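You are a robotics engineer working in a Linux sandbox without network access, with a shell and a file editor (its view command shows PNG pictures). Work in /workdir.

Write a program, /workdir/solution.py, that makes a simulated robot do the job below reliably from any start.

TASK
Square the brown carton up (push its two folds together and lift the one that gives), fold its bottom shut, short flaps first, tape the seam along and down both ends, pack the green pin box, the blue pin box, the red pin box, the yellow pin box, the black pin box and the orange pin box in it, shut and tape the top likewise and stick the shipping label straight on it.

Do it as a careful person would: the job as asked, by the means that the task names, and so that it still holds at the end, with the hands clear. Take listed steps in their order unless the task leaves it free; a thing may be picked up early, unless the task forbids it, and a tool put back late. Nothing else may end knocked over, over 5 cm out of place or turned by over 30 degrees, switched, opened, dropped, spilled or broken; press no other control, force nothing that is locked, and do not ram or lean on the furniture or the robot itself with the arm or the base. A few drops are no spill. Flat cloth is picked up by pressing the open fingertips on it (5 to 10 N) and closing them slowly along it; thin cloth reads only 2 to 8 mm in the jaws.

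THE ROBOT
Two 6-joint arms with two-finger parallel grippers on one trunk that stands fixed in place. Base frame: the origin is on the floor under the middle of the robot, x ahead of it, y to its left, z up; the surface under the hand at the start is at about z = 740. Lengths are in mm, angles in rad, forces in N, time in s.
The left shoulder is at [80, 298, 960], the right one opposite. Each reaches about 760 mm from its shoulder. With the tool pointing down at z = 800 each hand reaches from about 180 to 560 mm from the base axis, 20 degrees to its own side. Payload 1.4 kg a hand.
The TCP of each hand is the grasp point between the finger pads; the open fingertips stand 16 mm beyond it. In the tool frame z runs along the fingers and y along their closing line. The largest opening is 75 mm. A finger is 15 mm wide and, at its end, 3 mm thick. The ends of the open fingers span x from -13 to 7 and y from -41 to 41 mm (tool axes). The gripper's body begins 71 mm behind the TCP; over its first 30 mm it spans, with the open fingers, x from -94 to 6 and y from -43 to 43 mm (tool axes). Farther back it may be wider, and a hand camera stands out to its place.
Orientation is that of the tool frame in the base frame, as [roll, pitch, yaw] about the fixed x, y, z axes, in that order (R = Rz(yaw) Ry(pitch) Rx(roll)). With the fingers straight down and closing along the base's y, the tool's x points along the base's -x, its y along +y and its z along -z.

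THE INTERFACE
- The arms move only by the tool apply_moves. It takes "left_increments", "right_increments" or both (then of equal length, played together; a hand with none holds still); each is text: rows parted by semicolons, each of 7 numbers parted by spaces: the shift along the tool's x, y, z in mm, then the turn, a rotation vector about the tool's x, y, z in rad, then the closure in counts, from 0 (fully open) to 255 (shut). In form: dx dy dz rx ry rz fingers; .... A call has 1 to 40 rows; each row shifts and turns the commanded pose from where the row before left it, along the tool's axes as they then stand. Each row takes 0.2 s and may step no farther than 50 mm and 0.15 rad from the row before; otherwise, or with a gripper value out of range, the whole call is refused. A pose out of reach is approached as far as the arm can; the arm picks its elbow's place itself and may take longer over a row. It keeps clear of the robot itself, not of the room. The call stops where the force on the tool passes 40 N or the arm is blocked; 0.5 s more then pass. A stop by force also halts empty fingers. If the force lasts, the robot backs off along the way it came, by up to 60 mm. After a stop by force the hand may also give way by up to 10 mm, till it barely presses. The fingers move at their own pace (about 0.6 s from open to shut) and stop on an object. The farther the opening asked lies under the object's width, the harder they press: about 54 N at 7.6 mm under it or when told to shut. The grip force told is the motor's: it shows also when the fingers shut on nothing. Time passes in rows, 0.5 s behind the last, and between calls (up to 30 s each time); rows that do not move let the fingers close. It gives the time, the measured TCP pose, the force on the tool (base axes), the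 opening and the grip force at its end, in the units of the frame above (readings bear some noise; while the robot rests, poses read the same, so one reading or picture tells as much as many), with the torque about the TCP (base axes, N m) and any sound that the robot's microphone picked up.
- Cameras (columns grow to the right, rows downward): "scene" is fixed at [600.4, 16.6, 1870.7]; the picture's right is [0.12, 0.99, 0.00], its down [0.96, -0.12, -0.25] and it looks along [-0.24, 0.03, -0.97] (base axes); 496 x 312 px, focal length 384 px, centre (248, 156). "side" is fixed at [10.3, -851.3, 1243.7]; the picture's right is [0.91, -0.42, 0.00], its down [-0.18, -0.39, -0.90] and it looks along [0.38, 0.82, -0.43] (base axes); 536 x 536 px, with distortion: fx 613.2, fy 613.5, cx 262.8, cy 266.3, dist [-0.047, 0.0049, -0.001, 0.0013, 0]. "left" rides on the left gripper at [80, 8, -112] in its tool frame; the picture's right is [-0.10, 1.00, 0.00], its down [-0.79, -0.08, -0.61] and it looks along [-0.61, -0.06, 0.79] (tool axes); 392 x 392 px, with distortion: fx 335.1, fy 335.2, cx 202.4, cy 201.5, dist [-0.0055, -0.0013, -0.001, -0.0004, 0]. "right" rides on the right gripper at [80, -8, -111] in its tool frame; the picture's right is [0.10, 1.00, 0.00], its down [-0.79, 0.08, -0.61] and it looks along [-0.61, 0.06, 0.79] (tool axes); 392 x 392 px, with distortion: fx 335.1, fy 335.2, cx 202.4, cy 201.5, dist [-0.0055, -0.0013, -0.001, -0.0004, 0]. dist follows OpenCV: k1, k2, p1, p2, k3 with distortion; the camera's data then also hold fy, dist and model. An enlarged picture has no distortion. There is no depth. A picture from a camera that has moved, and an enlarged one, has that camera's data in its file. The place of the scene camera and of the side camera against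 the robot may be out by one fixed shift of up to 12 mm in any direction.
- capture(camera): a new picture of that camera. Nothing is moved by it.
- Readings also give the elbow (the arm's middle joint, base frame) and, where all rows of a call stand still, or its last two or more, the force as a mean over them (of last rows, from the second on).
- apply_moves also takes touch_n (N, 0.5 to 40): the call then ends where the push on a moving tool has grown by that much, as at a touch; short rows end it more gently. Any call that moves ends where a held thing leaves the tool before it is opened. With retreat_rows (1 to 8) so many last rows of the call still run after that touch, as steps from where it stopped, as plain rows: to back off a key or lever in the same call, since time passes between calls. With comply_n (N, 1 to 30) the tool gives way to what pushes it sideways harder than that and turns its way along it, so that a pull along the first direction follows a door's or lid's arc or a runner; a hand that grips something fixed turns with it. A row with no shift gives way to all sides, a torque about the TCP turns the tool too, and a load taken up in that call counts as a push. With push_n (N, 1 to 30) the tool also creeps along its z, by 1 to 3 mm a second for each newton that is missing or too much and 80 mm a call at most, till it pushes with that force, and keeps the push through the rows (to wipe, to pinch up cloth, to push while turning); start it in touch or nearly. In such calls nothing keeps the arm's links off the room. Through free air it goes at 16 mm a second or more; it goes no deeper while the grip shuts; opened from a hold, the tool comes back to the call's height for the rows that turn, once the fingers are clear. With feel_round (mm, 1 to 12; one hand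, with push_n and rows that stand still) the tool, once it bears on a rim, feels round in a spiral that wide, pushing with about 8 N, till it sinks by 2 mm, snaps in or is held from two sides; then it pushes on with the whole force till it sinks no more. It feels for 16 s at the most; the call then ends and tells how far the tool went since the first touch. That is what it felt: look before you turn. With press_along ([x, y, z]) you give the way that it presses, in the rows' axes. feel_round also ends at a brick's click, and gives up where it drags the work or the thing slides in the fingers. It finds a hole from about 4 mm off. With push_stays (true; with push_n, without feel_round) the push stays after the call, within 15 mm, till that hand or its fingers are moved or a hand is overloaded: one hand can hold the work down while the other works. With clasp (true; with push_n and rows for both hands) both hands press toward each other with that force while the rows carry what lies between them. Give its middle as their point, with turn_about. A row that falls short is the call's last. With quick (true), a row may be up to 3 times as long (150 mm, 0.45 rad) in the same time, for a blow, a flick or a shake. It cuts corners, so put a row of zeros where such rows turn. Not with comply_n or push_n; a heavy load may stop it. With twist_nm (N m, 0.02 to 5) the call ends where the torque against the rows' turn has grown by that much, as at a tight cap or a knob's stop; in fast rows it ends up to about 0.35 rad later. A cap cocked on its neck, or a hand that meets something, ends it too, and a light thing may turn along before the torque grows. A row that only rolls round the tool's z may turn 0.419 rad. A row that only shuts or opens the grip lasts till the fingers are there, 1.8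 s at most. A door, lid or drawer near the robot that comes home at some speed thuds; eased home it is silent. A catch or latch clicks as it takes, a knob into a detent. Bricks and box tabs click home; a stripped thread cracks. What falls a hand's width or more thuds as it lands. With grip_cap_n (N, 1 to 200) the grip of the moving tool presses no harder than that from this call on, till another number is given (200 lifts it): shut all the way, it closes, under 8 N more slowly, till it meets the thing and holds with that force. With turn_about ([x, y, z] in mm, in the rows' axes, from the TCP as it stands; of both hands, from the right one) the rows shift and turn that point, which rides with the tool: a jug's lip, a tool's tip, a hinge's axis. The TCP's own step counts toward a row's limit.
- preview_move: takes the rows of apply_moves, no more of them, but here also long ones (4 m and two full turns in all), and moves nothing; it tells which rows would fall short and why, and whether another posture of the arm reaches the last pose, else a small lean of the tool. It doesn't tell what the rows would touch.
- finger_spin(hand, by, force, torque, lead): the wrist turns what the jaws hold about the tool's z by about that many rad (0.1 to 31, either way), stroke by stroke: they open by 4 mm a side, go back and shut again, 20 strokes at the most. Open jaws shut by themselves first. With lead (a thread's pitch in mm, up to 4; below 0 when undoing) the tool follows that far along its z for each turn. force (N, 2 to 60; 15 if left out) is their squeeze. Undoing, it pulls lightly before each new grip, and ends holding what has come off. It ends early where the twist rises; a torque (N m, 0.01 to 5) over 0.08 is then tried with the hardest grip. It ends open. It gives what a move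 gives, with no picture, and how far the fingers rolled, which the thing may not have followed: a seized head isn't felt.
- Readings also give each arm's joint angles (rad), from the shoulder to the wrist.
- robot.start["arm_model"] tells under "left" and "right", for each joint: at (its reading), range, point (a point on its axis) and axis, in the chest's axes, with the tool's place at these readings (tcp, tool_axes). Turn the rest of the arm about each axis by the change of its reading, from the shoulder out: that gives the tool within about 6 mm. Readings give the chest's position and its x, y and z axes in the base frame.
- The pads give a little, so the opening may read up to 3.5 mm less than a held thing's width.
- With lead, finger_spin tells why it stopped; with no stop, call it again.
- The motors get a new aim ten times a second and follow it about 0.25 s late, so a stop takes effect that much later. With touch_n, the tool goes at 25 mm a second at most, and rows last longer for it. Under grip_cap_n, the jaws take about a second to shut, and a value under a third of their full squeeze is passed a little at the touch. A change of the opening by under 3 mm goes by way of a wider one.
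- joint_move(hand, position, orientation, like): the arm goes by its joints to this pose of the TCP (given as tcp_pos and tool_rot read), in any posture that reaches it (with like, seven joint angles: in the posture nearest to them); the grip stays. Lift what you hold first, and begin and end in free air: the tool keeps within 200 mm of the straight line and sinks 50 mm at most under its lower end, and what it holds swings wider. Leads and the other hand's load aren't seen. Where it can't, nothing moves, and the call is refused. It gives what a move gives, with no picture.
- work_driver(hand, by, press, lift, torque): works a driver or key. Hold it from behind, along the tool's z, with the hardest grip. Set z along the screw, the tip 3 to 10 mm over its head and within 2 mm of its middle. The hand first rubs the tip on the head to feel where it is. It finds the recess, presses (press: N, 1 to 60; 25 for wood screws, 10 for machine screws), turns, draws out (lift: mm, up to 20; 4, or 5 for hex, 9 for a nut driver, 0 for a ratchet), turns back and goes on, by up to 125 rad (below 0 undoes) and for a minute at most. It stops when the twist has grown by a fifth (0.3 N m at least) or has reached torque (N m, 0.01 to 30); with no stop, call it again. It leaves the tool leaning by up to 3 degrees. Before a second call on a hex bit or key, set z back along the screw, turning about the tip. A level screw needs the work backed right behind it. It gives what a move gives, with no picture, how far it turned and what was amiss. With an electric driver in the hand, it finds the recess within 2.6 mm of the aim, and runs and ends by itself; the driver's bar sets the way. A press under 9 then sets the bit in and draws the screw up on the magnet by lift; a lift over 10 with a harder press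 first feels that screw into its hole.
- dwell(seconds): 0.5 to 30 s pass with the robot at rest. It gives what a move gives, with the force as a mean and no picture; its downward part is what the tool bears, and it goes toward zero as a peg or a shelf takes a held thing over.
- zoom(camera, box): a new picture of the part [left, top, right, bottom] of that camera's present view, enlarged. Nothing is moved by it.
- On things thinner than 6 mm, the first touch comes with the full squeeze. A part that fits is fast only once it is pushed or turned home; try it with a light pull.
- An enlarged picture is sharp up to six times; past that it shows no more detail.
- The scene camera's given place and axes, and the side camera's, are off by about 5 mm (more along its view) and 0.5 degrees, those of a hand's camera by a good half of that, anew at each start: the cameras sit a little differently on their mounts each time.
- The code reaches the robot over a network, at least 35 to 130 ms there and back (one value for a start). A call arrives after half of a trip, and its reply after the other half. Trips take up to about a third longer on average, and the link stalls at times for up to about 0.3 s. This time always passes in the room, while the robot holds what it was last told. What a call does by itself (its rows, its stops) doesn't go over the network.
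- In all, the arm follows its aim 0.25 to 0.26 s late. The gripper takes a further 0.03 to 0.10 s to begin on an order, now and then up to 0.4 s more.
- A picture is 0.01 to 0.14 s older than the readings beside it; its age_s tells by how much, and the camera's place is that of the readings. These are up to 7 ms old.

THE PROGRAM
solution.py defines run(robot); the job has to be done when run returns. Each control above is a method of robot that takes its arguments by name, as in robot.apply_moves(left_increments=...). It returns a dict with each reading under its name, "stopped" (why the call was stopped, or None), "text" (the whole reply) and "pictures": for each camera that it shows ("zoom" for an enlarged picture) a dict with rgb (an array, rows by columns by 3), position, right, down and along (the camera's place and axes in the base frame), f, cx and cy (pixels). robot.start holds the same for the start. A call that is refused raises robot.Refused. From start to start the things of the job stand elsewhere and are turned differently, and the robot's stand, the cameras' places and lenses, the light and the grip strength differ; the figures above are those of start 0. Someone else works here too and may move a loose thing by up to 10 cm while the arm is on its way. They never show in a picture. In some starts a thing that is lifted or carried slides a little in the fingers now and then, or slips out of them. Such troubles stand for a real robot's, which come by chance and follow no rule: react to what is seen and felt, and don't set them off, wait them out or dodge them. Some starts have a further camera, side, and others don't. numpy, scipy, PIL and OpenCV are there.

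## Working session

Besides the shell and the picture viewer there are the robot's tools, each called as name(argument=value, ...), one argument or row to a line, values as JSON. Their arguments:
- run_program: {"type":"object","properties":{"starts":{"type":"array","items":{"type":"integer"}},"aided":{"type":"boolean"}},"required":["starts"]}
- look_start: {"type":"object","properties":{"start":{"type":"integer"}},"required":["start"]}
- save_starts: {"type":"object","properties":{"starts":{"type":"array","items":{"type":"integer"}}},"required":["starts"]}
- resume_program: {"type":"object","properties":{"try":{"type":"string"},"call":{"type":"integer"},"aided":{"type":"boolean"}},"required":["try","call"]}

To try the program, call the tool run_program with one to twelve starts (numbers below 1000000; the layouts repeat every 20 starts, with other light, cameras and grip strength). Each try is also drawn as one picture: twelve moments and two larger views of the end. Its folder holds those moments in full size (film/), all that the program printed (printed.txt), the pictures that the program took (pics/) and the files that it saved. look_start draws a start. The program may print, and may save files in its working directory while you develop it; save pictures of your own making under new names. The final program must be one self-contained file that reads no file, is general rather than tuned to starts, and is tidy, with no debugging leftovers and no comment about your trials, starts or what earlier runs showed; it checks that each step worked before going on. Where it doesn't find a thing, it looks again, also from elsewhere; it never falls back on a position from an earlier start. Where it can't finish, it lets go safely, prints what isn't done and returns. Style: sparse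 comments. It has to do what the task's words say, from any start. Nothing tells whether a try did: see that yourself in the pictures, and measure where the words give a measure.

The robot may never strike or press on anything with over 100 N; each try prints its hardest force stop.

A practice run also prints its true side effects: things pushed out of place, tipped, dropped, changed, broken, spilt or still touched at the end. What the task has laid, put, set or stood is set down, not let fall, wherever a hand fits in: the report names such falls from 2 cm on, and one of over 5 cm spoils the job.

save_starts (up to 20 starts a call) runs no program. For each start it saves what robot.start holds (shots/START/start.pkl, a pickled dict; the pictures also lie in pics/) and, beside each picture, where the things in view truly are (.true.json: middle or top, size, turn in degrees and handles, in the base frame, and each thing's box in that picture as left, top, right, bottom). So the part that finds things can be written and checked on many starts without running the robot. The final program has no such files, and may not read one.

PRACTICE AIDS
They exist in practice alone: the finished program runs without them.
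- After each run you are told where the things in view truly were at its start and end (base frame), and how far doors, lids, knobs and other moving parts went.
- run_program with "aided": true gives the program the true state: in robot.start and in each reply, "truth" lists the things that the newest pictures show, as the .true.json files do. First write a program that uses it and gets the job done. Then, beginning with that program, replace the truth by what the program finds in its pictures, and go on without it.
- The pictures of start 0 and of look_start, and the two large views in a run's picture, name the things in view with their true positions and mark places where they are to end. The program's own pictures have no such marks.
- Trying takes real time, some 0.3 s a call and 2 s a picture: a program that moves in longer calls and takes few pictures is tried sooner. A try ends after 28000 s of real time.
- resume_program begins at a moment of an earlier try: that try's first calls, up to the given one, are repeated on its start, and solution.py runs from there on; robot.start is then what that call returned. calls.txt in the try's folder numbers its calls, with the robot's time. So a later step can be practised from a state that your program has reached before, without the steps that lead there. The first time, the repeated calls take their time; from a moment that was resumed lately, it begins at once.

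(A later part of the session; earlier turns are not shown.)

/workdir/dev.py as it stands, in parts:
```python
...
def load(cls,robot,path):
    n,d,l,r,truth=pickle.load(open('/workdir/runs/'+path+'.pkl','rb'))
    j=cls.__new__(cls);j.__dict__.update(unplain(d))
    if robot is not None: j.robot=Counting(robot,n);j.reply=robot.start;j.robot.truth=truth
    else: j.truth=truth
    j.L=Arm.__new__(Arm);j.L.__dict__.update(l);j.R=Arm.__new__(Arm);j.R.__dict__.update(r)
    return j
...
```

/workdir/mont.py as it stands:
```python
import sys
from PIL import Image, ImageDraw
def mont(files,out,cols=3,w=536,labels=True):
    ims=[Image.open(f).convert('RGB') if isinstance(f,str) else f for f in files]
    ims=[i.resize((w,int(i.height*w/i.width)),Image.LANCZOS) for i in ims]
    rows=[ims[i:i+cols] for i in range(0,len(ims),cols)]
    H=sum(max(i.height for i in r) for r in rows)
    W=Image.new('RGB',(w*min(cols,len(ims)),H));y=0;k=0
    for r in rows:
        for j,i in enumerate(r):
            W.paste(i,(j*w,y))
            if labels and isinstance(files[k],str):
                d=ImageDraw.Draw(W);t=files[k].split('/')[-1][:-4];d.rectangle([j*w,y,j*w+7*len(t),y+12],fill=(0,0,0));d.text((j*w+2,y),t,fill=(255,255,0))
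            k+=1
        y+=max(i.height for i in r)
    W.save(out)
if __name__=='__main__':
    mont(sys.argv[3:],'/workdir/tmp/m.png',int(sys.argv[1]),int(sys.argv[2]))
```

```bash
cd /workdir && cat src/a_kin.py src/b_motion.py
```

```text
"""Squares a flat carton, closes and tapes it round six pin boxes and labels it."""
import itertools
import math

import cv2
import numpy as np
from scipy.optimize import least_squares
from scipy.spatial.transform import Rotation

TABLE = 740.0
X, Y, Z = np.eye(3)
DOWN = np.diag([-1.0, 1.0, -1.0])
Q_LOW = np.array([-2.583, -1.535, 0.035, -1.535, 0.035, -2.059])
Q_HIGH = np.array([3.019, 2.059, 3.054, 1.535, 3.106, 2.059])
WRIST_TO_TCP = np.array([44.0, 0.0, 166.3])
STIFFNESS = np.array([80.0, 80.0, 80.0, 10.2, 10.2, 10.2]) * 1000
rad, deg = np.radians, np.degrees


def vec(*a):
    return np.array(a, float)


def unit(v):
    return np.asarray(v, float) / np.linalg.norm(v)


def rot(v):
    return cv2.Rodrigues(np.asarray(v, float))[0]


def rotvec(R):
    return Rotation.from_matrix(R).as_rotvec()


def rx(a):
    c, s = math.cos(a), math.sin(a)
    return np.array([[1, 0, 0], [0, c, -s], [0, s, c]])


def ry(a):
    c, s = math.cos(a), math.sin(a)
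    return np.array([[c, 0, s], [0, 1, 0], [-s, 0, c]])


def rz(a):
    c, s = math.cos(a), math.sin(a)
    return np.array([[c, -s, 0], [s, c, 0], [0, 0, 1]])


def wrap(a, period=2 * math.pi):
    return (a + period / 2) % period - period / 2


def pose(R=None, p=(0, 0, 0)):
    T = np.eye(4)
    if R is not None:
        T[:3, :3] = R
    T[:3, 3] = p
    return T


def inv(T):
    return pose(T[:3, :3].T, -T[:3, :3].T @ T[:3, 3])


def at(T, points):
    return np.asarray(points, float) @ T[:3, :3].T + T[:3, 3]


def shifted(T, d):
    return pose(T[:3, :3], T[:3, 3] + d)


def blend(A, B, s):
    turn = rotvec(A[:3, :3].T @ B[:3, :3])
    return pose(A[:3, :3] @ rot(turn * s), A[:3, 3] + s * (B[:3, 3] - A[:3, 3]))


def gap_between(A, B):
    return np.linalg.norm(B[:3, 3] - A[:3, 3]), np.linalg.norm(rotvec(A[:3, :3].T @ B[:3, :3]))


def axes(z, x):
    """Rotation with the given z axis and its x axis as near to x as can be."""
    z = unit(z)
    x = unit(np.asarray(x, float) - z * np.dot(x, z))
    return np.column_stack([x, np.cross(z, x), z])


def yaw_of(T):
    return math.atan2(T[1, 0], T[0, 0])


def chain(side, q):
    """Tool pose, and a point on and the direction of each joint axis. side: +1 right, -1 left."""
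    base = vec(60, -300 * side, 960)
    A = rz(side * q[0])
    shoulder = base + 20 * A[:, 0]
    elbow = shoulder + A @ ry(q[1]) @ vec(0, 0, 264)
    pitch = elbow + A @ ry(q[1] + q[2] - math.pi / 2) @ vec(245, 0, 60)
    B = A @ ry(q[1] + q[2] + q[3] - math.pi)
    wrist = pitch - 74 * B[:, 2]
    R = B @ rx(-side * (q[4] - math.pi / 2)) @ rz(-side * q[5]) @ DOWN
    points = np.array([base, shoulder, elbow, pitch, wrist, wrist])
    ways = np.array([side * Z, A[:, 1], A[:, 1], A[:, 1], -side * B[:, 0], side * R[:, 2]])
    return pose(R, wrist + R @ WRIST_TO_TCP), points, ways


def fk(side, q):
    return chain(side, q)[0]


def ik(side, T):
    """Joint angles (elbow up) and their least margin to a limit in rad; below 0 out of reach."""
    R = T[:3, :3]
    w = T[:3, 3] - R @ WRIST_TO_TCP - vec(60, -300 * side, 960)
    az = math.atan2(w[1], w[0])
    M = rz(-az) @ R @ DOWN
    phi = math.atan2(M[0, 2], M[2, 2])
    lean = -math.asin(max(-1.0, min(1.0, M[1, 2])))
    roll = math.atan2(M[1, 0], M[1, 1])
    r = math.hypot(w[0], w[1]) - 20 + 74 * math.sin(phi)
    h = w[2] + 74 * math.cos(phi)
    upper, fore = 264.0, math.hypot(245, 60)
    c = (r * r + h * h - upper ** 2 - fore ** 2) / (2 * upper * fore)
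    bend = math.acos(max(-1.0, min(1.0, c)))
    q2 = math.atan2(r, h) - math.atan2(fore * math.sin(bend), upper + fore * math.cos(bend))
    q3 = bend + math.atan2(60, 245)
    q = vec(side * az, q2, q3, wrap(phi + math.pi - q2 - q3), math.pi / 2 - side * lean, -side * roll)
    margin = min((q - Q_LOW).min(), (Q_HIGH - q).min(), bend - 0.25 if c < 1 else -0.25 - (c - 1))
    return q, margin


def tip(point, z, x, back=16.0):
    """Tool pose with the fingertips at a point."""
    R = axes(z, x)
    return pose(R, np.asarray(point, float) - back * R[:, 2])


HAND = np.array([[-68, 0, -90, 44], [-20, 0, -90, 44], [-44, 0, -135, 40], [-32, 0, -52, 26], [-12, 0, -20, 14],
                 [40, 0, -110, 10], [80, 0, -112, 18]], float)


def body(side, q, opening=0.0, load=None):
    """The arm as balls (x, y, z, radius), the hand and its load last."""
    T, points, _ = chain(side, q)
    knee = points[2] + rz(side * q[0]) @ ry(q[1] + q[2] - math.pi / 2) @ vec(60, 0, 60)
    links = [np.linspace([*a, r], [*b, r], n) for a, b, r, n in
             ((points[1], points[2], 40, 7), (knee, points[3], 36, 5), (points[3], points[4], 40, 3))]
    fingers = [[x, s * (opening / 2 + y), z, r] for s in (-1, 1) for x, y, z, r in ((-2, 2, 10, 6), (-10, 4, -25, 12))]
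    hand = np.vstack([HAND, fingers] + ([] if load is None else [load]))
    return np.vstack(links + [np.c_[at(T, hand[:, :3]), hand[:, 3]]])


def between(balls, others):
    return (np.linalg.norm(balls[:, None, :3] - others[:, :3], axis=2) - balls[:, 3:] - others[:, 3]).min()


def outside(balls, block):
    """Least distance of the balls from a block: its pose and half sizes."""
    d = abs(at(inv(block[0]), balls[:, :3])) - block[1]
    return (np.linalg.norm(np.maximum(d, 0), axis=1) + np.minimum(d.max(1), 0) - balls[:, 3]).min()


PLAY = rad([0.17, 0.06, 0.03, 0.03, 0.06, 0.08])
FLEX = vec(0.04, 0.04, 0.05, 0.055, 0.055, 0.03)
PLATFORM = (pose(None, [0, 0, 850]), vec(135, 410, 42))
MAST = (pose(None, [-22, 0, 1200]), vec(32, 32, 330))
PARK = vec(-0.9, -0.45, 1.85, 1.1, 1.57, 0)


class Failed(Exception):
    pass


class Arm:
    """One arm. Poses handed in and out are true ones; the motors' frame differs by the joint offsets."""

    def __init__(self, name, start):
        self.name, self.side = name, 1 if name == "right" else -1
        self.offset, self.bias, self.way = np.zeros((3, 6))
        self.fingers, self.loads, self.held = 0, {}, None
        self.q = None
        self.take(start)
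        self.cmd, self.last, self.lost = self.read.copy(), None, False
        self.nominal_mount = self.mount = inv(self.read) @ camera_pose(start["pictures"][name])

    def take(self, reply):
        n = self.name
        self.read = pose(Rotation.from_euler("xyz", reply[n + "_tool_rot"]).as_matrix(), reply[n + "_tcp_pos"])
        q = np.array(reply[n + "_joint angles"])[[0, 1, 3, 4, 5, 6]]
        if self.q is not None:
            self.way = np.clip(self.way + (q - self.q) / 0.003, -1, 1)
        self.q = q
        self.force = np.array(reply.get(n + "_mean force", reply[n + "_force"]), float)
        self.gap, self.squeeze = reply[n + "_finger_gap"], reply[n + "_gripper_force"]

    @property
    def strain(self):
        return ik(self.side, self.cmd)[0] - self.q

    @property
    def links(self):
        """Joint angles beyond the gears' play and give, without the offsets."""
        return self.q - PLAY * self.way - FLEX * self.strain

    @property
    def now(self):
        return fk(self.side, self.links + self.offset)

    @property
    def aim(self):
        return self.last if self.last is not None else self.now

    def give(self, q):
        """How far the joints yield to the loads: each a force that the hand exerts, and its point in the tool."""
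        if not self.loads:
            return np.zeros(6)
        T, points, ways = chain(self.side, q)
        torque = sum((np.cross(at(T, p) - points, f) * ways).sum(1) for f, p in self.loads.values())
        return torque / STIFFNESS * (1 + FLEX)

    def motor(self, T):
        q = ik(self.side, T)[0]
        q = q - self.offset + self.bias + self.give(q)
        return fk(self.side, np.clip(q, Q_LOW + 0.004, Q_HIGH - 0.004))

    def margin(self, T):
        q, m = ik(self.side, T)
        q = q - self.offset
        return min(m + 0.03, (q - Q_LOW).min(), (Q_HIGH - q).min())

    def balls(self, q=None):
        return body(self.side, self.q + self.offset if q is None else q, 75 * (1 - self.fingers / 255), self.held)


def camera_pose(picture):
    R = np.array([picture["right"], picture["down"], picture["along"]], float).T
    return pose(Rotation.from_matrix(R).as_matrix(), picture["position"])


def counts(opening):
    return int(round(min(255, max(0, 255 * (1 - opening / 75)))))


class Motion:
    def __init__(self, robot):
        self.robot = robot
        self.L, self.R = Arm("left", robot.start), Arm("right", robot.start)
        self.reply, self.heard = robot.start, ""
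        self.blocks = {"table": (pose(None, [400, 0, TABLE - 50]), vec(600, 1000, 50)),
                       "leaflet": (pose(ry(0.42), [560, 0, 850]), vec(25, 330, 200))}

    def took(self, reply):
        self.reply = reply
        self.L.take(reply)
        self.R.take(reply)
        self.heard += "".join(line for line in reply["text"].splitlines() if line.startswith("heard"))

    def other(self, arm):
        return self.L if arm is self.R else self.R

    def play(self, plans, **options):
        """Sends motor poses, a row each. Returns why it stopped, or None."""
        total = len(next(iter(plans.values())))
        for first in range(0, total, 40):
            text = {}
            for arm, poses in plans.items():
                rows, last = [], arm.cmd
                for T in poses[first:first + 40]:
                    D = inv(last) @ T
                    rows.append(" ".join(f"{v:.5f}" for v in [*D[:3, 3], *rotvec(D[:3, :3])]) + f" {arm.fingers}")
                    last = T
                text[arm.name + "_increments"] = ";".join(rows)
            self.took(self.robot.apply_moves(**text, **options))
            stopped = self.reply["stopped"]
            for arm, poses in plans.items():
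                part = poses[first:first + 40]
                short = arm.name + " hand out of reach" in self.reply["text"]
                if stopped:
                    arm.cmd = arm.read if "measured one" in stopped else nearest_on([arm.cmd] + part, arm.read)
                else:
                    arm.cmd = part[-1]
                arm.lost |= bool(stopped) or short
            if stopped:
                return stopped
        return None

    def move(self, paths, step=30.0, turn=0.1, rest=0, **options):
        """Straight lines through true poses; the arms pass their waypoints together."""
        paths = {arm: [p] if isinstance(p, np.ndarray) else list(p) for arm, p in paths.items()}
        count = max(len(p) for p in paths.values())
        paths = {arm: [arm.aim] + p + p[-1:] * (count - len(p)) for arm, p in paths.items()}
        plans = {arm: [] for arm in paths}
        for k in range(count):
            gaps = np.array([gap_between(p[k], p[k + 1]) for p in paths.values()])
            n = max(1, math.ceil(max(gaps[:, 0].max() / step, gaps[:, 1].max() / turn) - 1e-6))
            for arm, p in paths.items():
                plans[arm] += [arm.motor(blend(p[k], p[k + 1], (i + 1) / n)) for i in range(n)]
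        for arm, p in paths.items():
            plans[arm] = eased(arm, arm.motor(p[0]), plans[arm])
        stopped = self.play(refined({arm: p + p[-1:] * rest for arm, p in plans.items()}), **options)
        for arm, p in paths.items():
            arm.last = None if stopped else p[-1]
        return stopped

    def hold(self, *arms, rows=2, **options):
        return self.play({arm: [arm.cmd] * rows for arm in arms}, **options)

    def grip(self, arm, opening, **options):
        arm.fingers = counts(opening)
        return self.hold(arm, rows=1, **options)

    def settle(self, *arms, tolerance=1.8, tries=3):
        """Trims the joint commands until the readings match the aims; for free air."""
        for _ in range(tries):
            off = {arm: arm.aim for arm in arms
                   if max(np.divide(gap_between(arm.now, arm.aim), (1, 0.01))) > tolerance}
            if not off:
                return
            for arm, T in off.items():
                arm.bias = np.clip(arm.bias + 0.9 * (ik(arm.side, T)[0] - arm.links - arm.offset), -0.2, 0.2)
            self.move(off)

    def room(self, arm, q, ignore=(), other=None):
        """Least distance of the arm, at these joint angles, from all that it could meet."""
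        balls = arm.balls(q)
        blocks = [b for name, b in self.blocks.items() if name not in ignore]
        gaps = [outside(balls[4:], b) for b in blocks + [PLATFORM, MAST]]
        gaps.append(between(balls[15:], np.vstack([balls[:5], [60, -300 * arm.side, 920, 50]])))
        if "arm" not in ignore:
            gaps.append(between(balls, self.other(arm).balls() if other is None else other) - 30)
        return min(gaps)

    def route(self, arm, goal, ignore=()):
        """Joint waypoints to the goal that keep clear of everything."""
        first = ik(arm.side, arm.aim)[0]
        ends = [min(18, self.room(arm, q, ignore) - 3) for q in (first, goal)]

        def shortfall(qs):
            worst = 0
            for a, b in zip(qs, qs[1:]):
                for q in np.linspace(a, b, 2 + int(abs(b - a).max() / 0.09))[1:]:
                    need = min(18, *(e + 40 * abs(q - end).max() for e, end in zip(ends, (first, goal))))
                    worst = max(worst, need - self.room(arm, q, ignore))
                    if worst > least:
                        return worst
            return worst

        def raised(q, by):
            return np.clip(q + by * vec(0, -0.9, 0.25, 0.4, 0, 0), Q_LOW + 0.05, Q_HIGH - 0.05)

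        rng = np.random.default_rng(0)
        middle = (first + goal) / 2
        options = [[], [raised(middle, 0.3)], [raised(first, 0.3), raised(goal, 0.3)], [raised(middle, 0.6)],
                   [raised(first, 0.6), raised(goal, 0.6)], [raised(first, 0.3), PARK, raised(goal, 0.3)]]
        options += [[np.clip(raised(middle, 0.4) + rng.normal(0, 0.2 + k / 150, 6), Q_LOW + 0.1, Q_HIGH - 0.1)]
                    for k in range(60)]
        best, least = None, math.inf
        for via in options:
            if all(abs(ik(arm.side, fk(arm.side, q))[0] - q).max() < 1e-3 for q in via):
                lack = shortfall([first] + via + [goal])
                if lack < least:
                    best, least = via, lack
                if lack <= 0:
                    break
        return [first] + best + [goal]

    def travel(self, goals, rate=0.12, ignore=()):
        """Goes by the joints, through free air, to poses or joint angles."""
        goals = {arm: T if T.ndim == 2 else fk(arm.side, T) for arm, T in goals.items()}
        plans = {}
        for arm, T in goals.items():
            self.resume(arm)
            qs = self.route(arm, ik(arm.side, T)[0], ignore + (("arm",) if len(goals) > 1 else ()))
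            path = [q for a, b in zip(qs, qs[1:]) for q in np.linspace(a, b, 2 + int(abs(b - a).max() / rate))[1:]]
            if arm.held is None:
                arm.bias = np.zeros(6)
            plans[arm] = eased(arm, arm.motor(arm.aim), [arm.motor(fk(arm.side, q)) for q in path])
        count = max(len(p) for p in plans.values())
        stopped = self.play(refined({arm: p + p[-1:] * (count - len(p)) for arm, p in plans.items()}))
        for arm, T in goals.items():
            arm.last = None if stopped else T
        return stopped

    def resume(self, arm):
        """After a stop the commanded pose is known only roughly; this sets it anew."""
        if arm.lost:
            T = arm.motor(arm.now)
            try:
                self.took(self.robot.joint_move(hand=arm.name, position=list(T[:3, 3]),
                                                orientation=list(Rotation.from_matrix(T[:3, :3]).as_euler("xyz"))))
                arm.cmd, arm.last, arm.lost = T, None, False
            except self.robot.Refused:
                pass

    def park(self, *arms):
        self.travel({arm: PARK for arm in arms})


def eased(arm, first, poses, rows=5):
    """Spreads a change of trim or load over the first rows."""
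    jump = ik(arm.side, arm.cmd)[0] - ik(arm.side, first)[0]
    rows = min(rows, len(poses))
    return [fk(arm.side, ik(arm.side, T)[0] + jump * (1 - (i + 1) / rows)) if i + 1 < rows else T
            for i, T in enumerate(poses)]


def refined(plans):
    """Splits rows that are too long for the robot."""
    out = {arm: [] for arm in plans}
    last = {arm: arm.cmd for arm in plans}
    for k in range(len(next(iter(plans.values())))):
        gaps = np.array([gap_between(last[arm], p[k]) for arm, p in plans.items()])
        n = max(1, math.ceil(max(gaps[:, 0].max() / 48, gaps[:, 1].max() / 0.145)))
        for arm, p in plans.items():
            out[arm] += [blend(last[arm], p[k], (i + 1) / n) for i in range(n)]
            last[arm] = p[k]
    return out


def nearest_on(poses, T):
    """The pose on a polyline of poses that is nearest to T."""
    best, least = poses[0], math.inf
    for A, B in zip(poses, poses[1:]):
        d = np.r_[B[:3, 3] - A[:3, 3], 100 * rotvec(B[:3, :3] @ A[:3, :3].T)]
        e = np.r_[T[:3, 3] - A[:3, 3], 100 * rotvec(T[:3, :3] @ A[:3, :3].T)]
        s = min(1.0, max(0.0, d @ e / (d @ d + 1e-9)))
        miss = np.linalg.norm(e - s * d)
        if miss < least:
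            best, least = blend(A, B, s), miss
    return best
```

```bash
cd /workdir && cat src/c_vision.py dev.py solution.py t_cal.py
```

```text
TOUR = {"left": [[-0.46, 0.59, 1.19, 1.4, 0.49, 0.05], [-0.37, 0.18, 2.52, 0.48, 0.41, 0.6],
                 [0.75, -0.79, 2.22, 0.61, 1.66, 0.89], [1.2, -0.42, 2.06, 1.15, 2.12, 1.67],
                 [0.25, 0.63, 1.06, 1.31, 1.27, 0.38], [0.67, 0.41, 1.62, 1.4, 2.29, -0.65],
                 [1.19, -0.04, 2.48, 0.11, 2.64, -1.78], [0.53, 0.11, 2.42, -0.48, 2.16, -0.69]],
        "right": [[0.95, -0.19, 1.44, 1.2, 2.13, -1.61], [0.16, 0.14, 2.35, -0.5, 0.94, 0.25],
                  [0.38, 0.36, 0.99, 1.37, 1.44, 0.37], [-0.22, 0.65, 1.25, 1.33, 0.84, -0.18],
                  [0.74, -0.1, 2.52, -0.11, 1.69, 0.72], [1.1, -0.35, 2.2, 1.07, 2.2, 1.79],
                  [0.01, -0.42, 2.37, 0.17, 0.85, 1.86], [-0.03, 0.55, 1.32, 1.25, 0.51, 1.41]]}


class View:
    """A picture without distortion and the place of its camera."""

    def __init__(self, picture, T, arm=None):
        self.rgb, self.T = np.ascontiguousarray(picture["rgb"]), T
        self.f, self.centre = picture["f"], vec(picture["cx"], picture["cy"]) - 0.5
        self.side, self.links = (arm.side, arm.links) if arm else (0, None)
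        self.free = np.ones(self.rgb.shape[:2], np.uint8)

    def pixels(self, points):
        c = at(inv(self.T), points)
        return self.f * c[..., :2] / np.maximum(c[..., 2:], 1) + self.centre

    def rays(self, pixels):
        d = (np.asarray(pixels, float) - self.centre) / self.f
        return np.concatenate([d, np.ones_like(d[..., :1])], -1) @ self.T[:3, :3].T

    def on_level(self, pixels, z):
        d = self.rays(pixels)
        return self.T[:3, 3] + d * (z - self.T[2, 3]) / np.minimum(d[..., 2:], -1e-3)

    def hide(self, balls):
        for c, r in zip(at(inv(self.T), balls[:, :3]), balls[:, 3]):
            if c[2] > r + 10:
                u = np.clip(self.f * c[:2] / c[2] + self.centre, -1e4, 1e4)
                cv2.circle(self.free, (int(u[0]), int(u[1])), int(1.15 * self.f * r / c[2]) + 2, 0, -1)


def features(view):
    sift = cv2.SIFT_create(700, contrastThreshold=0.02, enable_precise_upscale=True)
    keys, marks = sift.detectAndCompute(cv2.cvtColor(view.rgb, cv2.COLOR_RGB2GRAY), view.free)
    if len(keys) < 2:
        return np.zeros((0, 2)), np.zeros((0, 128))
    return (np.array([k.pt for k in keys]) - view.centre) / view.f, np.sqrt(marks / marks.sum(1, keepdims=True))


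def crossing(origins, rays, index):
    """For each index, the point nearest to its rays."""
    rays = rays / np.linalg.norm(rays, axis=1, keepdims=True)
    across = np.eye(3) - rays[:, :, None] * rays[:, None, :]
    A, b = summed(index, across), summed(index, across @ origins[..., None])
    return np.linalg.solve(A + 1e-7 * np.eye(3), b)[..., 0]


def summed(index, values):
    return np.add.reduceat(values, np.flatnonzero(np.r_[1, np.diff(index)]))


def matches(views, marks):
    """Pairs of (view, feature) that look alike."""
    pairs = []
    for i, k in itertools.combinations(range(len(views)), 2):
        if (views[i].side or views[k].side) and len(marks[i]) and len(marks[k]):
            far = 2 - 2 * marks[i] @ marks[k].T
            best, two = far.argmin(1), np.partition(far, 1, axis=1)[:, :2]
            good = np.flatnonzero((two[:, 0] < 0.55 * two[:, 1]) & (far.argmin(0)[best] == np.arange(len(best))))
            pairs += [((i, a), (k, best[a])) for a in good]
    return pairs


def joined(pairs):
    parent, tracks = {}, {}

    def root(a):
        while parent.setdefault(a, a) != a:
            a = parent[a]
        return a

    for a, b in pairs:
        parent[root(a)] = root(b)
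    for a in parent:
        tracks.setdefault(root(a), []).append(a)
    return [t for t in tracks.values() if len({i for i, _ in t}) == len(t)]


class Bundle:
    """Fits the joint offsets, the hand cameras' mounts and the scene camera's place to overlapping views."""
    SPREAD = np.r_[np.tile([0.02, 0.015, 0.015, 0.05, 0.05, 0.05, 0.004, 0.004, 0.004, 2, 2, 2], 2), [0.01] * 3, [8] * 3]

    def __init__(self, views, mounts):
        self.views, self.mounts = views, mounts
        self.spots, marks = zip(*map(features, views))
        self.x = np.zeros(30)
        pairs = matches(views, marks)
        pairs = [p for p, ok in zip(pairs, self.adjust(pairs, [40])[1] < 45) if ok]
        self.adjust(pairs[::1 + len(pairs) // 2500], [25, 25, 12, 12, 6, 6, 3, 3, 1.5, 1.5], True)
        tracks = joined([p for p, ok in zip(pairs, self.adjust(pairs, [1])[1] < 2.0) if ok])
        points, miss = self.adjust(tracks, [1.5, 1, 0.7, 0.5, 0.5, 0.5], True, 0.001)
        self.points = points[(miss < 1) & (np.array([len(t) for t in tracks]) > 2)]
        self.ties = sum(m < 1 and any(not views[i].side for i, _ in t) for t, m in zip(tracks, miss))

    def camera(self, view, x, slack=0.0):
        """Its pose, and the twist of that pose for each unknown."""
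        twists = np.zeros((30, 6))
        if view.side:
            first = 6 + 6 * view.side
            T, points, ways = chain(view.side, view.links + x[first:first + 6] + slack)
            twists[first:first + 6] = np.c_[ways, np.cross(points, ways)]
            T, first = T @ self.mounts[view.side], first + 6
        else:
            T, first = view.T, 24
        T = T @ pose(rot(x[first:first + 3]), x[first + 3:first + 6])
        ways = T[:3, :3].T
        twists[first:first + 6] = np.block([[ways, np.cross(T[:3, 3], ways)], [0 * ways, ways]])
        return T, twists

    def adjust(self, tracks, scales, fit=False, slack=0.0):
        """Robust Gauss-Newton steps; slack lets each view's joints stray a little."""
        seen = np.array([i for t in tracks for i, _ in t])
        index = np.array([k for k, t in enumerate(tracks) for _ in t])
        spots = np.array([self.spots[i][a] for t in tracks for i, a in t])
        focal = np.array([v.f for v in self.views])[seen, None]
        stray = np.zeros((len(self.views), 6))
        points = None
        for scale in scales:
            poses, twists = map(np.array, zip(*[self.camera(v, self.x, s * slack) for v, s in zip(self.views, stray)]))
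            moves = twists * self.SPREAD[:, None]
            if slack:
                own = np.zeros((len(stray), len(stray), 6, 6))
                for i, v in enumerate(self.views):
                    own[i, i] = twists[i, 6 + 6 * v.side:12 + 6 * v.side] * slack * abs(v.side)
                moves = np.concatenate([moves, own.reshape(len(stray), -1, 6)], 1)
            R, origins = poses[seen, :3, :3], poses[seen, :3, 3]
            if points is None or not slack:
                points = crossing(origins, (R @ np.c_[spots, np.ones(len(spots))][..., None])[..., 0], index)
            c = ((points[index] - origins)[:, None] @ R)[:, 0]
            depth = np.maximum(c[:, 2:], 1)
            r = (c[:, :2] / depth - spots) * focal
            inside = (abs(points - [450, 0, 880]) < [420, 900, 230]).all(1)[index] & (c[:, 2] > 80)
            miss = np.where(inside, np.linalg.norm(r, axis=1), 1e3)
            if not fit:
                break
            w = (inside / np.sqrt(scale ** 2 + miss ** 2))[:, None]
            Jp = np.concatenate([np.broadcast_to(np.eye(2), (len(c), 2, 2)), -(c[:, :2] / depth)[..., None]], 2)
            Jp = (w * focal / depth)[..., None] * Jp @ R.transpose(0, 2, 1)
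            J = -np.concatenate([np.cross(points[index][:, None], Jp), Jp], 2) @ moves.transpose(0, 2, 1)[seen]
            r = (w * r)[..., None]
            Hp = np.linalg.inv(summed(index, Jp.transpose(0, 2, 1) @ Jp) + 1e-6 * np.eye(3))
            gp, W = summed(index, Jp.transpose(0, 2, 1) @ r), summed(index, J.transpose(0, 2, 1) @ Jp)
            J, WH = J.reshape(-1, J.shape[2]), W @ Hp
            prior = np.r_[self.x / self.SPREAD, stray.ravel()][:J.shape[1]]
            H = J.T @ J + np.eye(len(prior)) - np.tensordot(WH, W, ([0, 2], [0, 2]))
            step = -np.linalg.solve(H, J.T @ r.ravel() + prior - (WH @ gp).sum(0)[:, 0])
            points = points - (Hp @ (gp + (step @ W)[..., None]))[..., 0]
            self.x += step[:30] * self.SPREAD
            if slack:
                stray += step[30:].reshape(-1, 6)
        return points, np.maximum.reduceat(miss, np.flatnonzero(np.r_[1, np.diff(index)]))


class Sight(Motion):
    def __init__(self, robot):
        super().__init__(robot)
        picture = robot.start["pictures"]["scene"]
        self.scene = View(picture, camera_pose(picture))

    def hand_view(self, arm, box=(0, 0, 392, 392)):
        picture = self.robot.zoom(camera=arm.name, box=[int(v) for v in box])["pictures"]["zoom"]
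        view = View(picture, arm.now @ arm.mount, arm)
        half = arm.gap / 2
        for s in (-1, 1):
            finger = [[9, s * (half - 1), 19], [9, s * (half + 5), 19], [9, s * (half + 14), -20],
                      [9, s * (half + 50), -75], [9, s * (half - 2), -75], [-16, s * (half - 2), 19],
                      [-55, s * (half - 2), -55], [-16, s * (half + 5), 19]]
            outline = cv2.convexHull(view.pixels(at(arm.now, finger)).astype(np.int32))
            cv2.fillConvexPoly(view.free, outline, 0)
        view.free[max(0, int(view.centre[1] + 0.42 * view.f)):] = 0
        view.hide(self.other(arm).balls()[4:])
        return view

    def scene_view(self, middle, reach):
        """Enlarges the scene camera's picture round a point."""
        corners = self.scene.pixels(np.asarray(middle) + reach * np.array([X, -X, Y, -Y, (X + Y) * 0.75,
                                                                          (X - Y) * 0.75, (Y - X) * 0.75, -(X + Y) * 0.75]))
        size = self.scene.rgb.shape[1::-1]
        low, high = np.clip(corners.min(0), 0, np.subtract(size, 40)), np.clip(corners.max(0) + 1, 40, size)
        picture = self.robot.zoom(camera="scene", box=[int(v) for v in (*low, *high)])["pictures"]["zoom"]
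        view = View(picture, self.scene.T)
        for arm in (self.L, self.R):
            view.hide(arm.balls())
        return view
# development harness: exec'd by the experiment solution.py
import glob as _g, pickle, time, os, sys, traceback
for _f in sorted(_g.glob('/workdir/src/*.py')): exec(compile(open(_f).read(),_f,'exec'))
from PIL import Image
np.set_printoptions(precision=1,suppress=True,linewidth=200)
_log=open('log.txt','a') if '/runs/' in os.getcwd() else sys.stdout
def log(*a):
    print(*a,file=_log,flush=True)
class Counting:
    def __init__(s,robot,n=0):
        s.r=robot;s.n=n;s.start=robot.start;s.Refused=robot.Refused;s.t=robot.start.get('t',0);s.truth={};s.pics=0;s.note(robot.start)
    def note(s,r):
        s.last=r.get('truth') or []
        for t in s.last: s.truth[t['name']+(str([round(v/60) for v in t['centre']]) if t['name']=='pin box' else '')]=t
    def __getattr__(s,k):
        f=getattr(s.r,k)
        def g(**kw):
            s.n+=1
            r=f(**kw)
            s.t=r.get('t',s.t)
            if 'truth' in r: s.note(r)
            if r.get('stopped'): log('   STOP',s.n,r['stopped'][:90])
            h=[l for l in r['text'].split('\n') if l.startswith('heard') and set(l[7:].split(', '))!={'rip'}]
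            if h: log('   SOUND',s.n,h)
            if 'short by' in r.get('text',''): log('   TEXT',s.n,[l for l in r['text'].split('\n') if 'short by' in l][0][:200])
            return r
        return g
def plain(v):
    if isinstance(v,View): return ('VIEW',v.__dict__)
    if isinstance(v,list): return [plain(x) for x in v]
    if isinstance(v,dict): return {k:plain(x) for k,x in v.items()}
    return v
def unplain(v):
    if isinstance(v,tuple) and len(v)==2 and isinstance(v[0],str) and v[0]=='VIEW':
        o=View.__new__(View);o.__dict__.update(v[1]);return o
    if isinstance(v,list): return [unplain(x) for x in v]
    if isinstance(v,dict): return {k:unplain(x) for k,x in v.items()}
    return v
def save(j,name):
    d=plain({k:v for k,v in j.__dict__.items() if k not in('robot','L','R','reply')})
    pickle.dump((j.robot.n,d,j.L.__dict__,j.R.__dict__,j.robot.truth),open(f'ck_{name}.pkl','wb'));log('CHECKPOINT',name,'call',j.robot.n,'t',j.robot.t)
def load(cls,robot,path):
    n,d,l,r,truth=pickle.load(open('/workdir/runs/'+path+'.pkl','rb'))
    j=cls.__new__(cls);j.__dict__.update(unplain(d))
    if robot is not None: j.robot=Counting(robot,n);j.reply=robot.start;j.robot.truth=truth
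    else: j.truth=truth
    j.L=Arm.__new__(Arm);j.L.__dict__.update(l);j.R=Arm.__new__(Arm);j.R.__dict__.update(r)
    return j
_k=[0]
def keep(rgb,name):
    _k[0]+=1;Image.fromarray(rgb).save(f's{_k[0]:02d}_{name}.png')
def shot(j,name,centre,size=250,cam='side'):
    if cam not in j.cams: cam='scene'
    p=j.cams[cam];c=at(inv(camera_pose(p)),centre);u=p['f']*c[:2]/c[2]+[p['cx'],p['cy']];h=p['f']*size/c[2]
    H,W=p['shape'][:2];hx=h*W/H
    r=j.robot.zoom(camera=cam,box=[int(max(0,u[0]-hx)),int(max(0,u[1]-h)),int(min(W,u[0]+hx)),int(min(H,u[1]+h))])
    keep(r['pictures']['zoom']['rgb'],name+'_'+cam);return r.get('truth')
def cams_of(robot): return {c:{**{k:v for k,v in p.items() if k!='rgb'},'shape':p['rgb'].shape} for c,p in robot.start['pictures'].items()}
def state(j,tag='',arms=None):
    log(tag,'n',j.robot.n,*[f"| {a.name[0]} now {a.now[:3,3]} aim-now {a.aim[:3,3]-a.now[:3,3]} dr {deg(rotvec(a.aim[:3,:3]@a.now[:3,:3].T))} F {a.force} gap {a.gap}" for a in arms or (j.L,j.R)])
def brief(T):
    s=[]
    for t in T or []:
        n=t['name'].replace('brown carton','C')
        if 'now' in t: s.append(f"{''.join(w[0] for w in n.split()[1:])}={t['now']:.0f}" if 'wall' not in n else f"{n.split()[1]}W={t['now']:.0f}")
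        elif n in('C','red tape gun'): s.append(f"{n[-3:]}{[int(v) for v in t['centre']]} yaw{t['yaw']:.0f} tilt{t['tilt']}")
    return ' '.join(sorted(s))
def fresh(robot,cls):
    j=cls(Counting(robot));j.cams=cams_of(robot);return j
def tget(T,name):
    return next((t for t in T or [] if t['name']==name or t['name']=='brown carton '+name),None)
def mg(arm,Ts): return np.round([arm.margin(T) for T in Ts],2).tolist()
def look2(j,n,c,size=220):
    T=shot(j,n,vec(*c),size);T2=j.robot.capture(camera='scene').get('truth') or [];T=list({t['name']:t for t in (T or [])+T2}.values());log(n,brief(T));return T
exec(open('/workdir/dev.py').read())
def run(robot):
    j=fresh(robot,Sight);L,R=j.L,j.R
    j.park(L,R);D={}
    r=j.robot.capture(camera='scene');D['whole']=View(r['pictures']['scene'],j.scene.T)
    D['scene']=[j.scene_view(p,s) for p,s in(([420,330,760],240),([570,0,860],260),([380,-30,750],280),([400,-430,780],260))]
    D['tour']=[]
    for a,b in zip(TOUR['left'],TOUR['right']):
        j.travel({L:np.array(a),R:np.array(b)});D['tour']+=[j.hand_view(L),j.hand_view(R)]
    j.park(L,R);T=list(j.robot.truth.values());D['val']=[]
    B=[t for t in T if t['name']=='pin box'];g=tget(T,'red tape gun');la=tget(T,'shipping label');c=tget(T,'brown carton')
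    def over(arm,p,yaw,h=130):
        az=math.atan2(p[1]+300*arm.side,p[0]-60);r=math.hypot(p[1]+300*arm.side,p[0]-60);yaw=az+wrap(yaw-az,math.pi)
        z=unit(-Z+max(0,r-400)/300*vec(math.cos(az),math.sin(az),0));return pose(axes(z,-vec(math.cos(yaw),math.sin(yaw),0)),np.array(p)-z*h)
    Rg=[over(R,np.array(g['centre'])+[-40,0,0],rad(g['yaw']),170) if g else PARK,over(R,la['centre'],0,150),over(R,np.array(c['centre'])+[-30,-200,0],0,190) if c else PARK]
    for b,G in zip(B[:3],Rg):
        j.travel({L:over(L,b['centre'],rad(b['yaw'])),R:G});D['val']+=[j.hand_view(L),j.hand_view(R)]
    j.D=D;save(j,'cal')
exec(open('dev.py').read())
np.set_printoptions(precision=2)
from mont import mont
ims=[]
for run in sys.argv[1:]:
    j=load(Sight,None,run+'/ck_cal');V=j.D['scene']+j.D['tour']
    for v in V:
        if v.side: v.free[340:]=0
    t=time.time();b=Bundle(V,{-1:j.L.mount,1:j.R.mount})
    print(run,'t %.1f'%(time.time()-t),len(b.points),b.ties,deg(b.x[:6]),deg(b.x[12:18]),'\n mounts',deg(b.x[6:9]),b.x[9:12],deg(b.x[18:21]),b.x[21:24],'scene',deg(b.x[24:27]),b.x[27:])
    P=b.points;print(' box top z',np.median(P[(abs(P[:,2]-770)<10)&(P[:,1]>230),2]),((abs(P[:,2]-770)<10)&(P[:,1]>230)).sum())
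    for v in j.D['val'][::2]+j.D['scene'][:1]:
        v.T=b.camera(v,b.x)[0];im=cv2.resize(v.rgb,None,fx=2,fy=2,interpolation=cv2.INTER_CUBIC)
        for t in j.truth.values():
            if t['name']=='pin box':
                q=v.pixels(np.array([[1,1,1],[1,-1,1],[-1,-1,1],[-1,1,1]])*t['size']/2@rz(rad(t['yaw'])).T+t['centre'])
                cv2.polylines(im,[((q*2+.5)*16).astype(np.int32)],True,(0,255,0),1,cv2.LINE_AA,4)
        ims.append(Image.fromarray(im[:480,150:630] if v.side else im[50:600,100:650]))
mont(ims,'tmp/m.png',4,450)
```

```bash
cd /workdir && cat > t_x.py <<'E'
import pickle,numpy as np
for k in range(20):
    s=pickle.load(open(f'shots/{k}/start.pkl','rb'))
    print(k,s['chest position'],s['chest axes'][0],s['chest axes'][2],'side' in s['pictures'], s['arm_model']['left'].keys() if k==0 else '')
E
python3 t_x.py; cat runs/038_start9/log.txt; cat runs/038_start9/printed.txt | head -30; cat runs/035_start0/solution.py; cat runs/030_start0/solution.py; cat runs/029_start0/solution.py
```

```text
0 [0.2, -0.0, 960.0] [1.0, 0.0, 0.0] [0.0, 0.0, 1.0] True dict_keys(['at', 'range', 'point', 'axis', 'slides', 'tcp', 'tool_axes'])
1 [0.0, 0.1, 960.1] [1.0, 0.0, 0.0] [0.0, 0.0, 1.0] True 
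2 [-0.0, 0.0, 959.9] [1.0, 0.0, 0.0] [0.0, 0.0, 1.0] True 
3 [0.1, -0.1, 960.1] [1.0, 0.0, 0.0] [0.0, 0.0, 1.0] True 
4 [0.0, -0.0, 959.8] [1.0, 0.0, 0.0] [0.0, 0.0, 1.0] True 
5 [-0.1, 0.1, 960.0] [1.0, 0.0004, 0.0] [0.0, 0.0, 1.0] True 
6 [-0.1, -0.1, 960.0] [1.0, 0.0004, 0.0] [0.0, 0.0, 1.0] True 
7 [-0.1, 0.1, 959.8] [1.0, 0.0, 0.0] [0.0, 0.0, 1.0] True 
8 [-0.1, -0.2, 959.9] [1.0, 0.0004, 0.0] [0.0, 0.0, 1.0] True 
9 [0.1, 0.2, 960.0] [1.0, 0.0, 0.0] [0.0, 0.0, 1.0] True 
10 [0.2, -0.1, 959.9] [1.0, 0.0004, 0.0] [0.0, 0.0, 1.0] True 
11 [-0.1, 0.2, 959.9] [1.0, 0.0, 0.0] [0.0, 0.0, 1.0] True 
12 [0.1, 0.2, 960.1] [1.0, 0.0, 0.0] [0.0, 0.0, 1.0] True 
13 [-0.1, 0.1, 959.9] [1.0, 0.0, 0.0] [0.0, 0.0, 1.0] True 
14 [-0.2, 0.1, 959.8] [1.0, 0.0, 0.0] [0.0, 0.0, 1.0] True 
15 [0.0, -0.0, 960.1] [1.0, 0.0, 0.0] [0.0, 0.0, 1.0] True 
16 [-0.3, -0.2, 960.0] [1.0, 0.0004, 0.0] [0.0, 0.0, 1.0] True 
17 [-0.0, 0.1, 960.1] [1.0, 0.0004, 0.0] [0.0, 0.0, 1.0] True 
18 [-0.1, 0.0, 960.0] [1.0, 0.0004, 0.0] [0.0, 0.0, 1.0] True 
19 [-0.1, -0.2, 960.2] [1.0, 0.0, 0.0] [0.0, 0.0, 1.0] True 
CHECKPOINT cal call 40 t 61.9
exec(open('/workdir/dev.py').read())
def run(robot):
    j=load(Motion,robot,'034_start0/ck_lon');L,R=j.L,j.R;H=j.H
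    M=j.M;Mr=M[:3,:3];u,t=Mr[:,0],Mr[:,1]
    g=lambda s,h,lam:gun_at(at(M,[0,s,h]),t,rad(lam))@H
    rp=at(inv(H),[0,0,0]);rol=lambda:at(inv(M)@R.now@inv(H),[0,0,0])
    def look(n,size=200,c=None):
        T=shot(j,n,at(M,c if c is not None else [0,60,20]),size);log(n,brief(T),rol(),names(T),at(R.now@inv(H),[-141.5,50.5,0]))
    def step(s,h,lam,ft,fz,st=6):
        R.loads['p']=(t*ft+Z*fz,rp)
        j.move({R:g(s,h,lam)},step=st)
        log(f'{s:.0f} {h:.0f}',rol(),'F',Mr.T@R.force,'dr',Mr.T@deg(rotvec(R.aim[:3,:3]@R.now[:3,:3].T)))
    L.loads={};j.move({L:[shifted(L.aim,Z*30),tip([400,150,980],[.3,0,-1],-X)]});j.swing({L:tip([250,560,950],[0,.3,-1],-Y)})
    for s in (-40,0,40,70,90): 
        step(s,5,np.interp(s,[-70,90],[16,46]),.7,-5)
    look('s90');save(j,'s90')
    for s,ft,fz in ((100,.5,-4),(106,.3,-3),(112,.2,-2),(118,0,-2),(124,0,-2),(130,0,-2),(136,0,-2)):
        step(s,5,48,ft,fz)
        if rol()[2]<-4: break
    look('corner',120,[0,110,0]);save(j,'corner')
    for h in (-15,-30,-45,-60): step(124,h,48,-1.3,-1)
    look('down',120,[0,110,0]);save(j,'down')
    for lam in (40,32,24): step(124,-60,lam,-1.3,-1);look(f'l{lam}',120,[0,110,0])
exec(open('/workdir/dev.py').read())
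def run(robot):
    j=load(Motion,robot,'029_start0/ck_t90');L,R=j.L,j.R;M=j.M;Mr=M[:3,:3]
    look=lambda n,c=(400,-40,920),s=220:look2(j,n,c,s)
    psi=rad(35)
    def P(e,th,ph,W,rho=60,out=0,v=15):
        t,p=rad(th),rad(ph)
        up=lambda a:vec(-e*np.sin(a),0,np.cos(a));n=lambda a:vec(e*np.cos(a),0,np.sin(a))
        c=vec(e*80,v,0)+rho*up(t)+(3+out)*n(t)-W/2*n(p)
        return M@tip(c,-up(p)*np.cos(psi)-Y*np.sin(psi),Y)
    def N(th,rho,out=0,v=0):
        t=rad(th);p=vec(-80,v,0)+rho*vec(np.sin(t),0,np.cos(t))+(6+out)*vec(-np.cos(t),0,np.sin(t))
        return M@tip(p,Y*.7-Z+X*np.tan(rad(np.interp(th,[0,90],[55,45]))),-X)
    tp=[0,0,14]
    j.move({R:[N(0,20,12,-30),N(0,66,12,-60)]})
    for a,b,f in((0,30,4),(30,60,5),(60,90,9)):
        d=vec(np.cos(rad(b)),0,-np.sin(rad(b)))*f
        R.loads={'p':(Mr@d,tp)};L.loads={'p':(Mr@vec(-d[0]*.7,0,-15),tp)}
        j.move({R:[N(t,np.interp(t,[0,90],[66,60]),0,-65) for t in np.linspace(a,b,4)],L:L.aim},step=8,rest=3)
    look(f'f{b}');state(j)
    L.fingers=counts(50)
    j.move({L:[P(1,90,-14,25,54,3),P(1,90,-8,50,54,3),P(1,90,0,50,54,3)]},step=8,rest=2);look('both');state(j)
    R.loads={};j.move({R:[shifted(R.aim,Mr@vec(-20,-40,50)),tip([330,-300,900],[.3,0,-1],-X)]});look('hold');state(j);save(j,'hold')
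    G=pose(rz(rad(-5)),[457,-279,769])@pose(None,[141.5,-50.5,0])
    def pick(T,H):
        R.fingers=counts(55);j.swing({R:shifted(T,Z*110)});j.move({R:shifted(T,Z*45)});j.settle({R:R.aim});j.move({R:T},step=15);j.settle({R:T})
        j.grip(R,0);R.loads={'w':(Z*4.8,at(inv(H),[-125,45,0]))};j.move({R:shifted(T,Z*50)},step=15,rest=2)
    H=natural(30,-190);pick(G@H,H)
    G2=pose(rz(rad(-65)),[430,-330,769])@pose(None,[190,-33.3,0]);log(mg(R,[G2@H,G2@flipped(20,-190),shifted(G2@flipped(20,-190),Z*110)]))
    j.move({R:[shifted(G@H,Z*70),shifted(G2@H,Z*70),shifted(G2@H,Z*15)]});j.settle({R:R.aim});j.move({R:G2@H},step=8)
    R.loads={};j.move({R:G2@H},rest=2);j.grip(R,55);j.move({R:shifted(G2@H,Z*110)})
    T=look('turned',(430,-350,800));G2=gun_pose(T);j.G2=G2
    H=flipped(20,-190);j.H=H;R.bias*=0;pick(G2@H,H);T=look('flip',(430,-350,800));log(at(R.now@inv(H),[-141.5,50.5,0]));state(j)
    t=Mr[:,1];g=lambda s,h,lam:gun_at(at(M,[0,s,3+h]),t,rad(lam))@H
    log(mg(R,[g(-190,30,15),g(-125,-45,15),g(-120,12,20),g(0,12,35),g(125,12,48),g(128,-65,48),g(128,-65,28)]))
    j.move({R:shifted(G2@H,Z*190)});j.swing({R:g(-220,20,15)});j.move({R:g(-150,-45,15)});j.settle({R:R.aim});T=look('ready',(440,-140,930));log(at(R.now@inv(H),[-141.5,50.5,0]));state(j);save(j,'ready')
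exec(open('/workdir/dev.py').read())
def run(robot):
    j=load(Motion,robot,'027_start0/ck_pre');L,R=j.L,j.R;M=j.M;Mr=M[:3,:3]
    look=lambda n:look2(j,n,(400,-40,920))
    psi=rad(35)
    def P(e,th,ph,W,rho=60,out=0,v=15):
        t,p=rad(th),rad(ph)
        up=lambda a:vec(-e*np.sin(a),0,np.cos(a));n=lambda a:vec(e*np.cos(a),0,np.sin(a))
        c=vec(e*80,v,0)+rho*up(t)+(3+out)*n(t)-W/2*n(p)
        return M@tip(c,-up(p)*np.cos(psi)-Y*np.sin(psi),Y)
    def N(th,rho,out=0,v=0):
        t=rad(th);p=vec(-80,v,0)+rho*vec(np.sin(t),0,np.cos(t))+(8+out)*vec(-np.cos(t),0,np.sin(t))
        return M@tip(p,Y*.45-Z+X*np.tan(rad(np.interp(th,[0,90],[55,40]))),-X)
    tp=[0,0,14]
    j.move({R:N(0,-5,15),L:[shifted(L.aim,Mr@vec(10,0,50)),P(1,0,0,3,105)]})
    L.fingers=counts(40);j.settle({L:L.aim,R:R.aim});j.move({L:P(1,0,0,3)},step=15)
    j.grip(L,0)
    L.loads={'p':(-Z*5,tp)}
    j.move({L:[P(1,t,t,3) for t in (10,20,30,40,55)]},turn=.09,rest=2)
    j.move({R:N(0,-5,-3)},step=8,rest=2);look('t55');state(j);save(j,'t55')
    L.fingers=counts(30);L.loads={'p':(Mr@vec(-2.5,0,-7),tp)};R.loads={'p':(Mr@vec(2.5,0,0),tp)}
    j.move({L:[P(1,58,50,15),P(1,62,40,30),P(1,70,25,30)],R:R.aim},turn=.12,step=10,rest=2);look('t70');state(j)
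    L.loads={'p':(Mr@vec(0,0,-9),tp)};R.loads={}
    j.move({L:[P(1,80,10,30),P(1,90,-5,30)],R:R.aim},turn=.12,step=10,rest=1)
    L.fingers=255;L.loads={'p':(Mr@vec(0,0,-15),tp)}
    j.move({L:[P(1,90,-10,15,56,3),P(1,90,-15,0,54,3)],R:R.aim},turn=.12,step=10,rest=3);look('t90');state(j);save(j,'t90')
    j.move({R:[N(0,20,12),N(0,66,12,-5)]})
    for a,b,f in((0,30,4),(30,60,4),(60,90,6)):
        d=vec(np.cos(rad(b)),0,-np.sin(rad(b)))*f
        R.loads={'p':(Mr@d,tp)};L.loads={'p':(Mr@vec(-d[0]*.7,0,-15),tp)}
        j.move({R:[N(t,np.interp(t,[0,90],[66,55]),0,np.interp(t,[0,90],[-5,-35])) for t in np.linspace(a,b,4)],L:L.aim},step=8,rest=3);look(f'f{b}');state(j)
    L.fingers=counts(50)
    j.move({L:[P(1,90,-12,25,54,3),P(1,90,-6,50,54,3),P(1,90,0,50,54,3)]},step=8,rest=2);look('both');state(j)
    R.loads={};j.move({R:[shifted(R.aim,Mr@vec(-20,-40,50)),tip([300,-300,900],[.3,0,-1],-X)]});look('hold');state(j);save(j,'hold')
```

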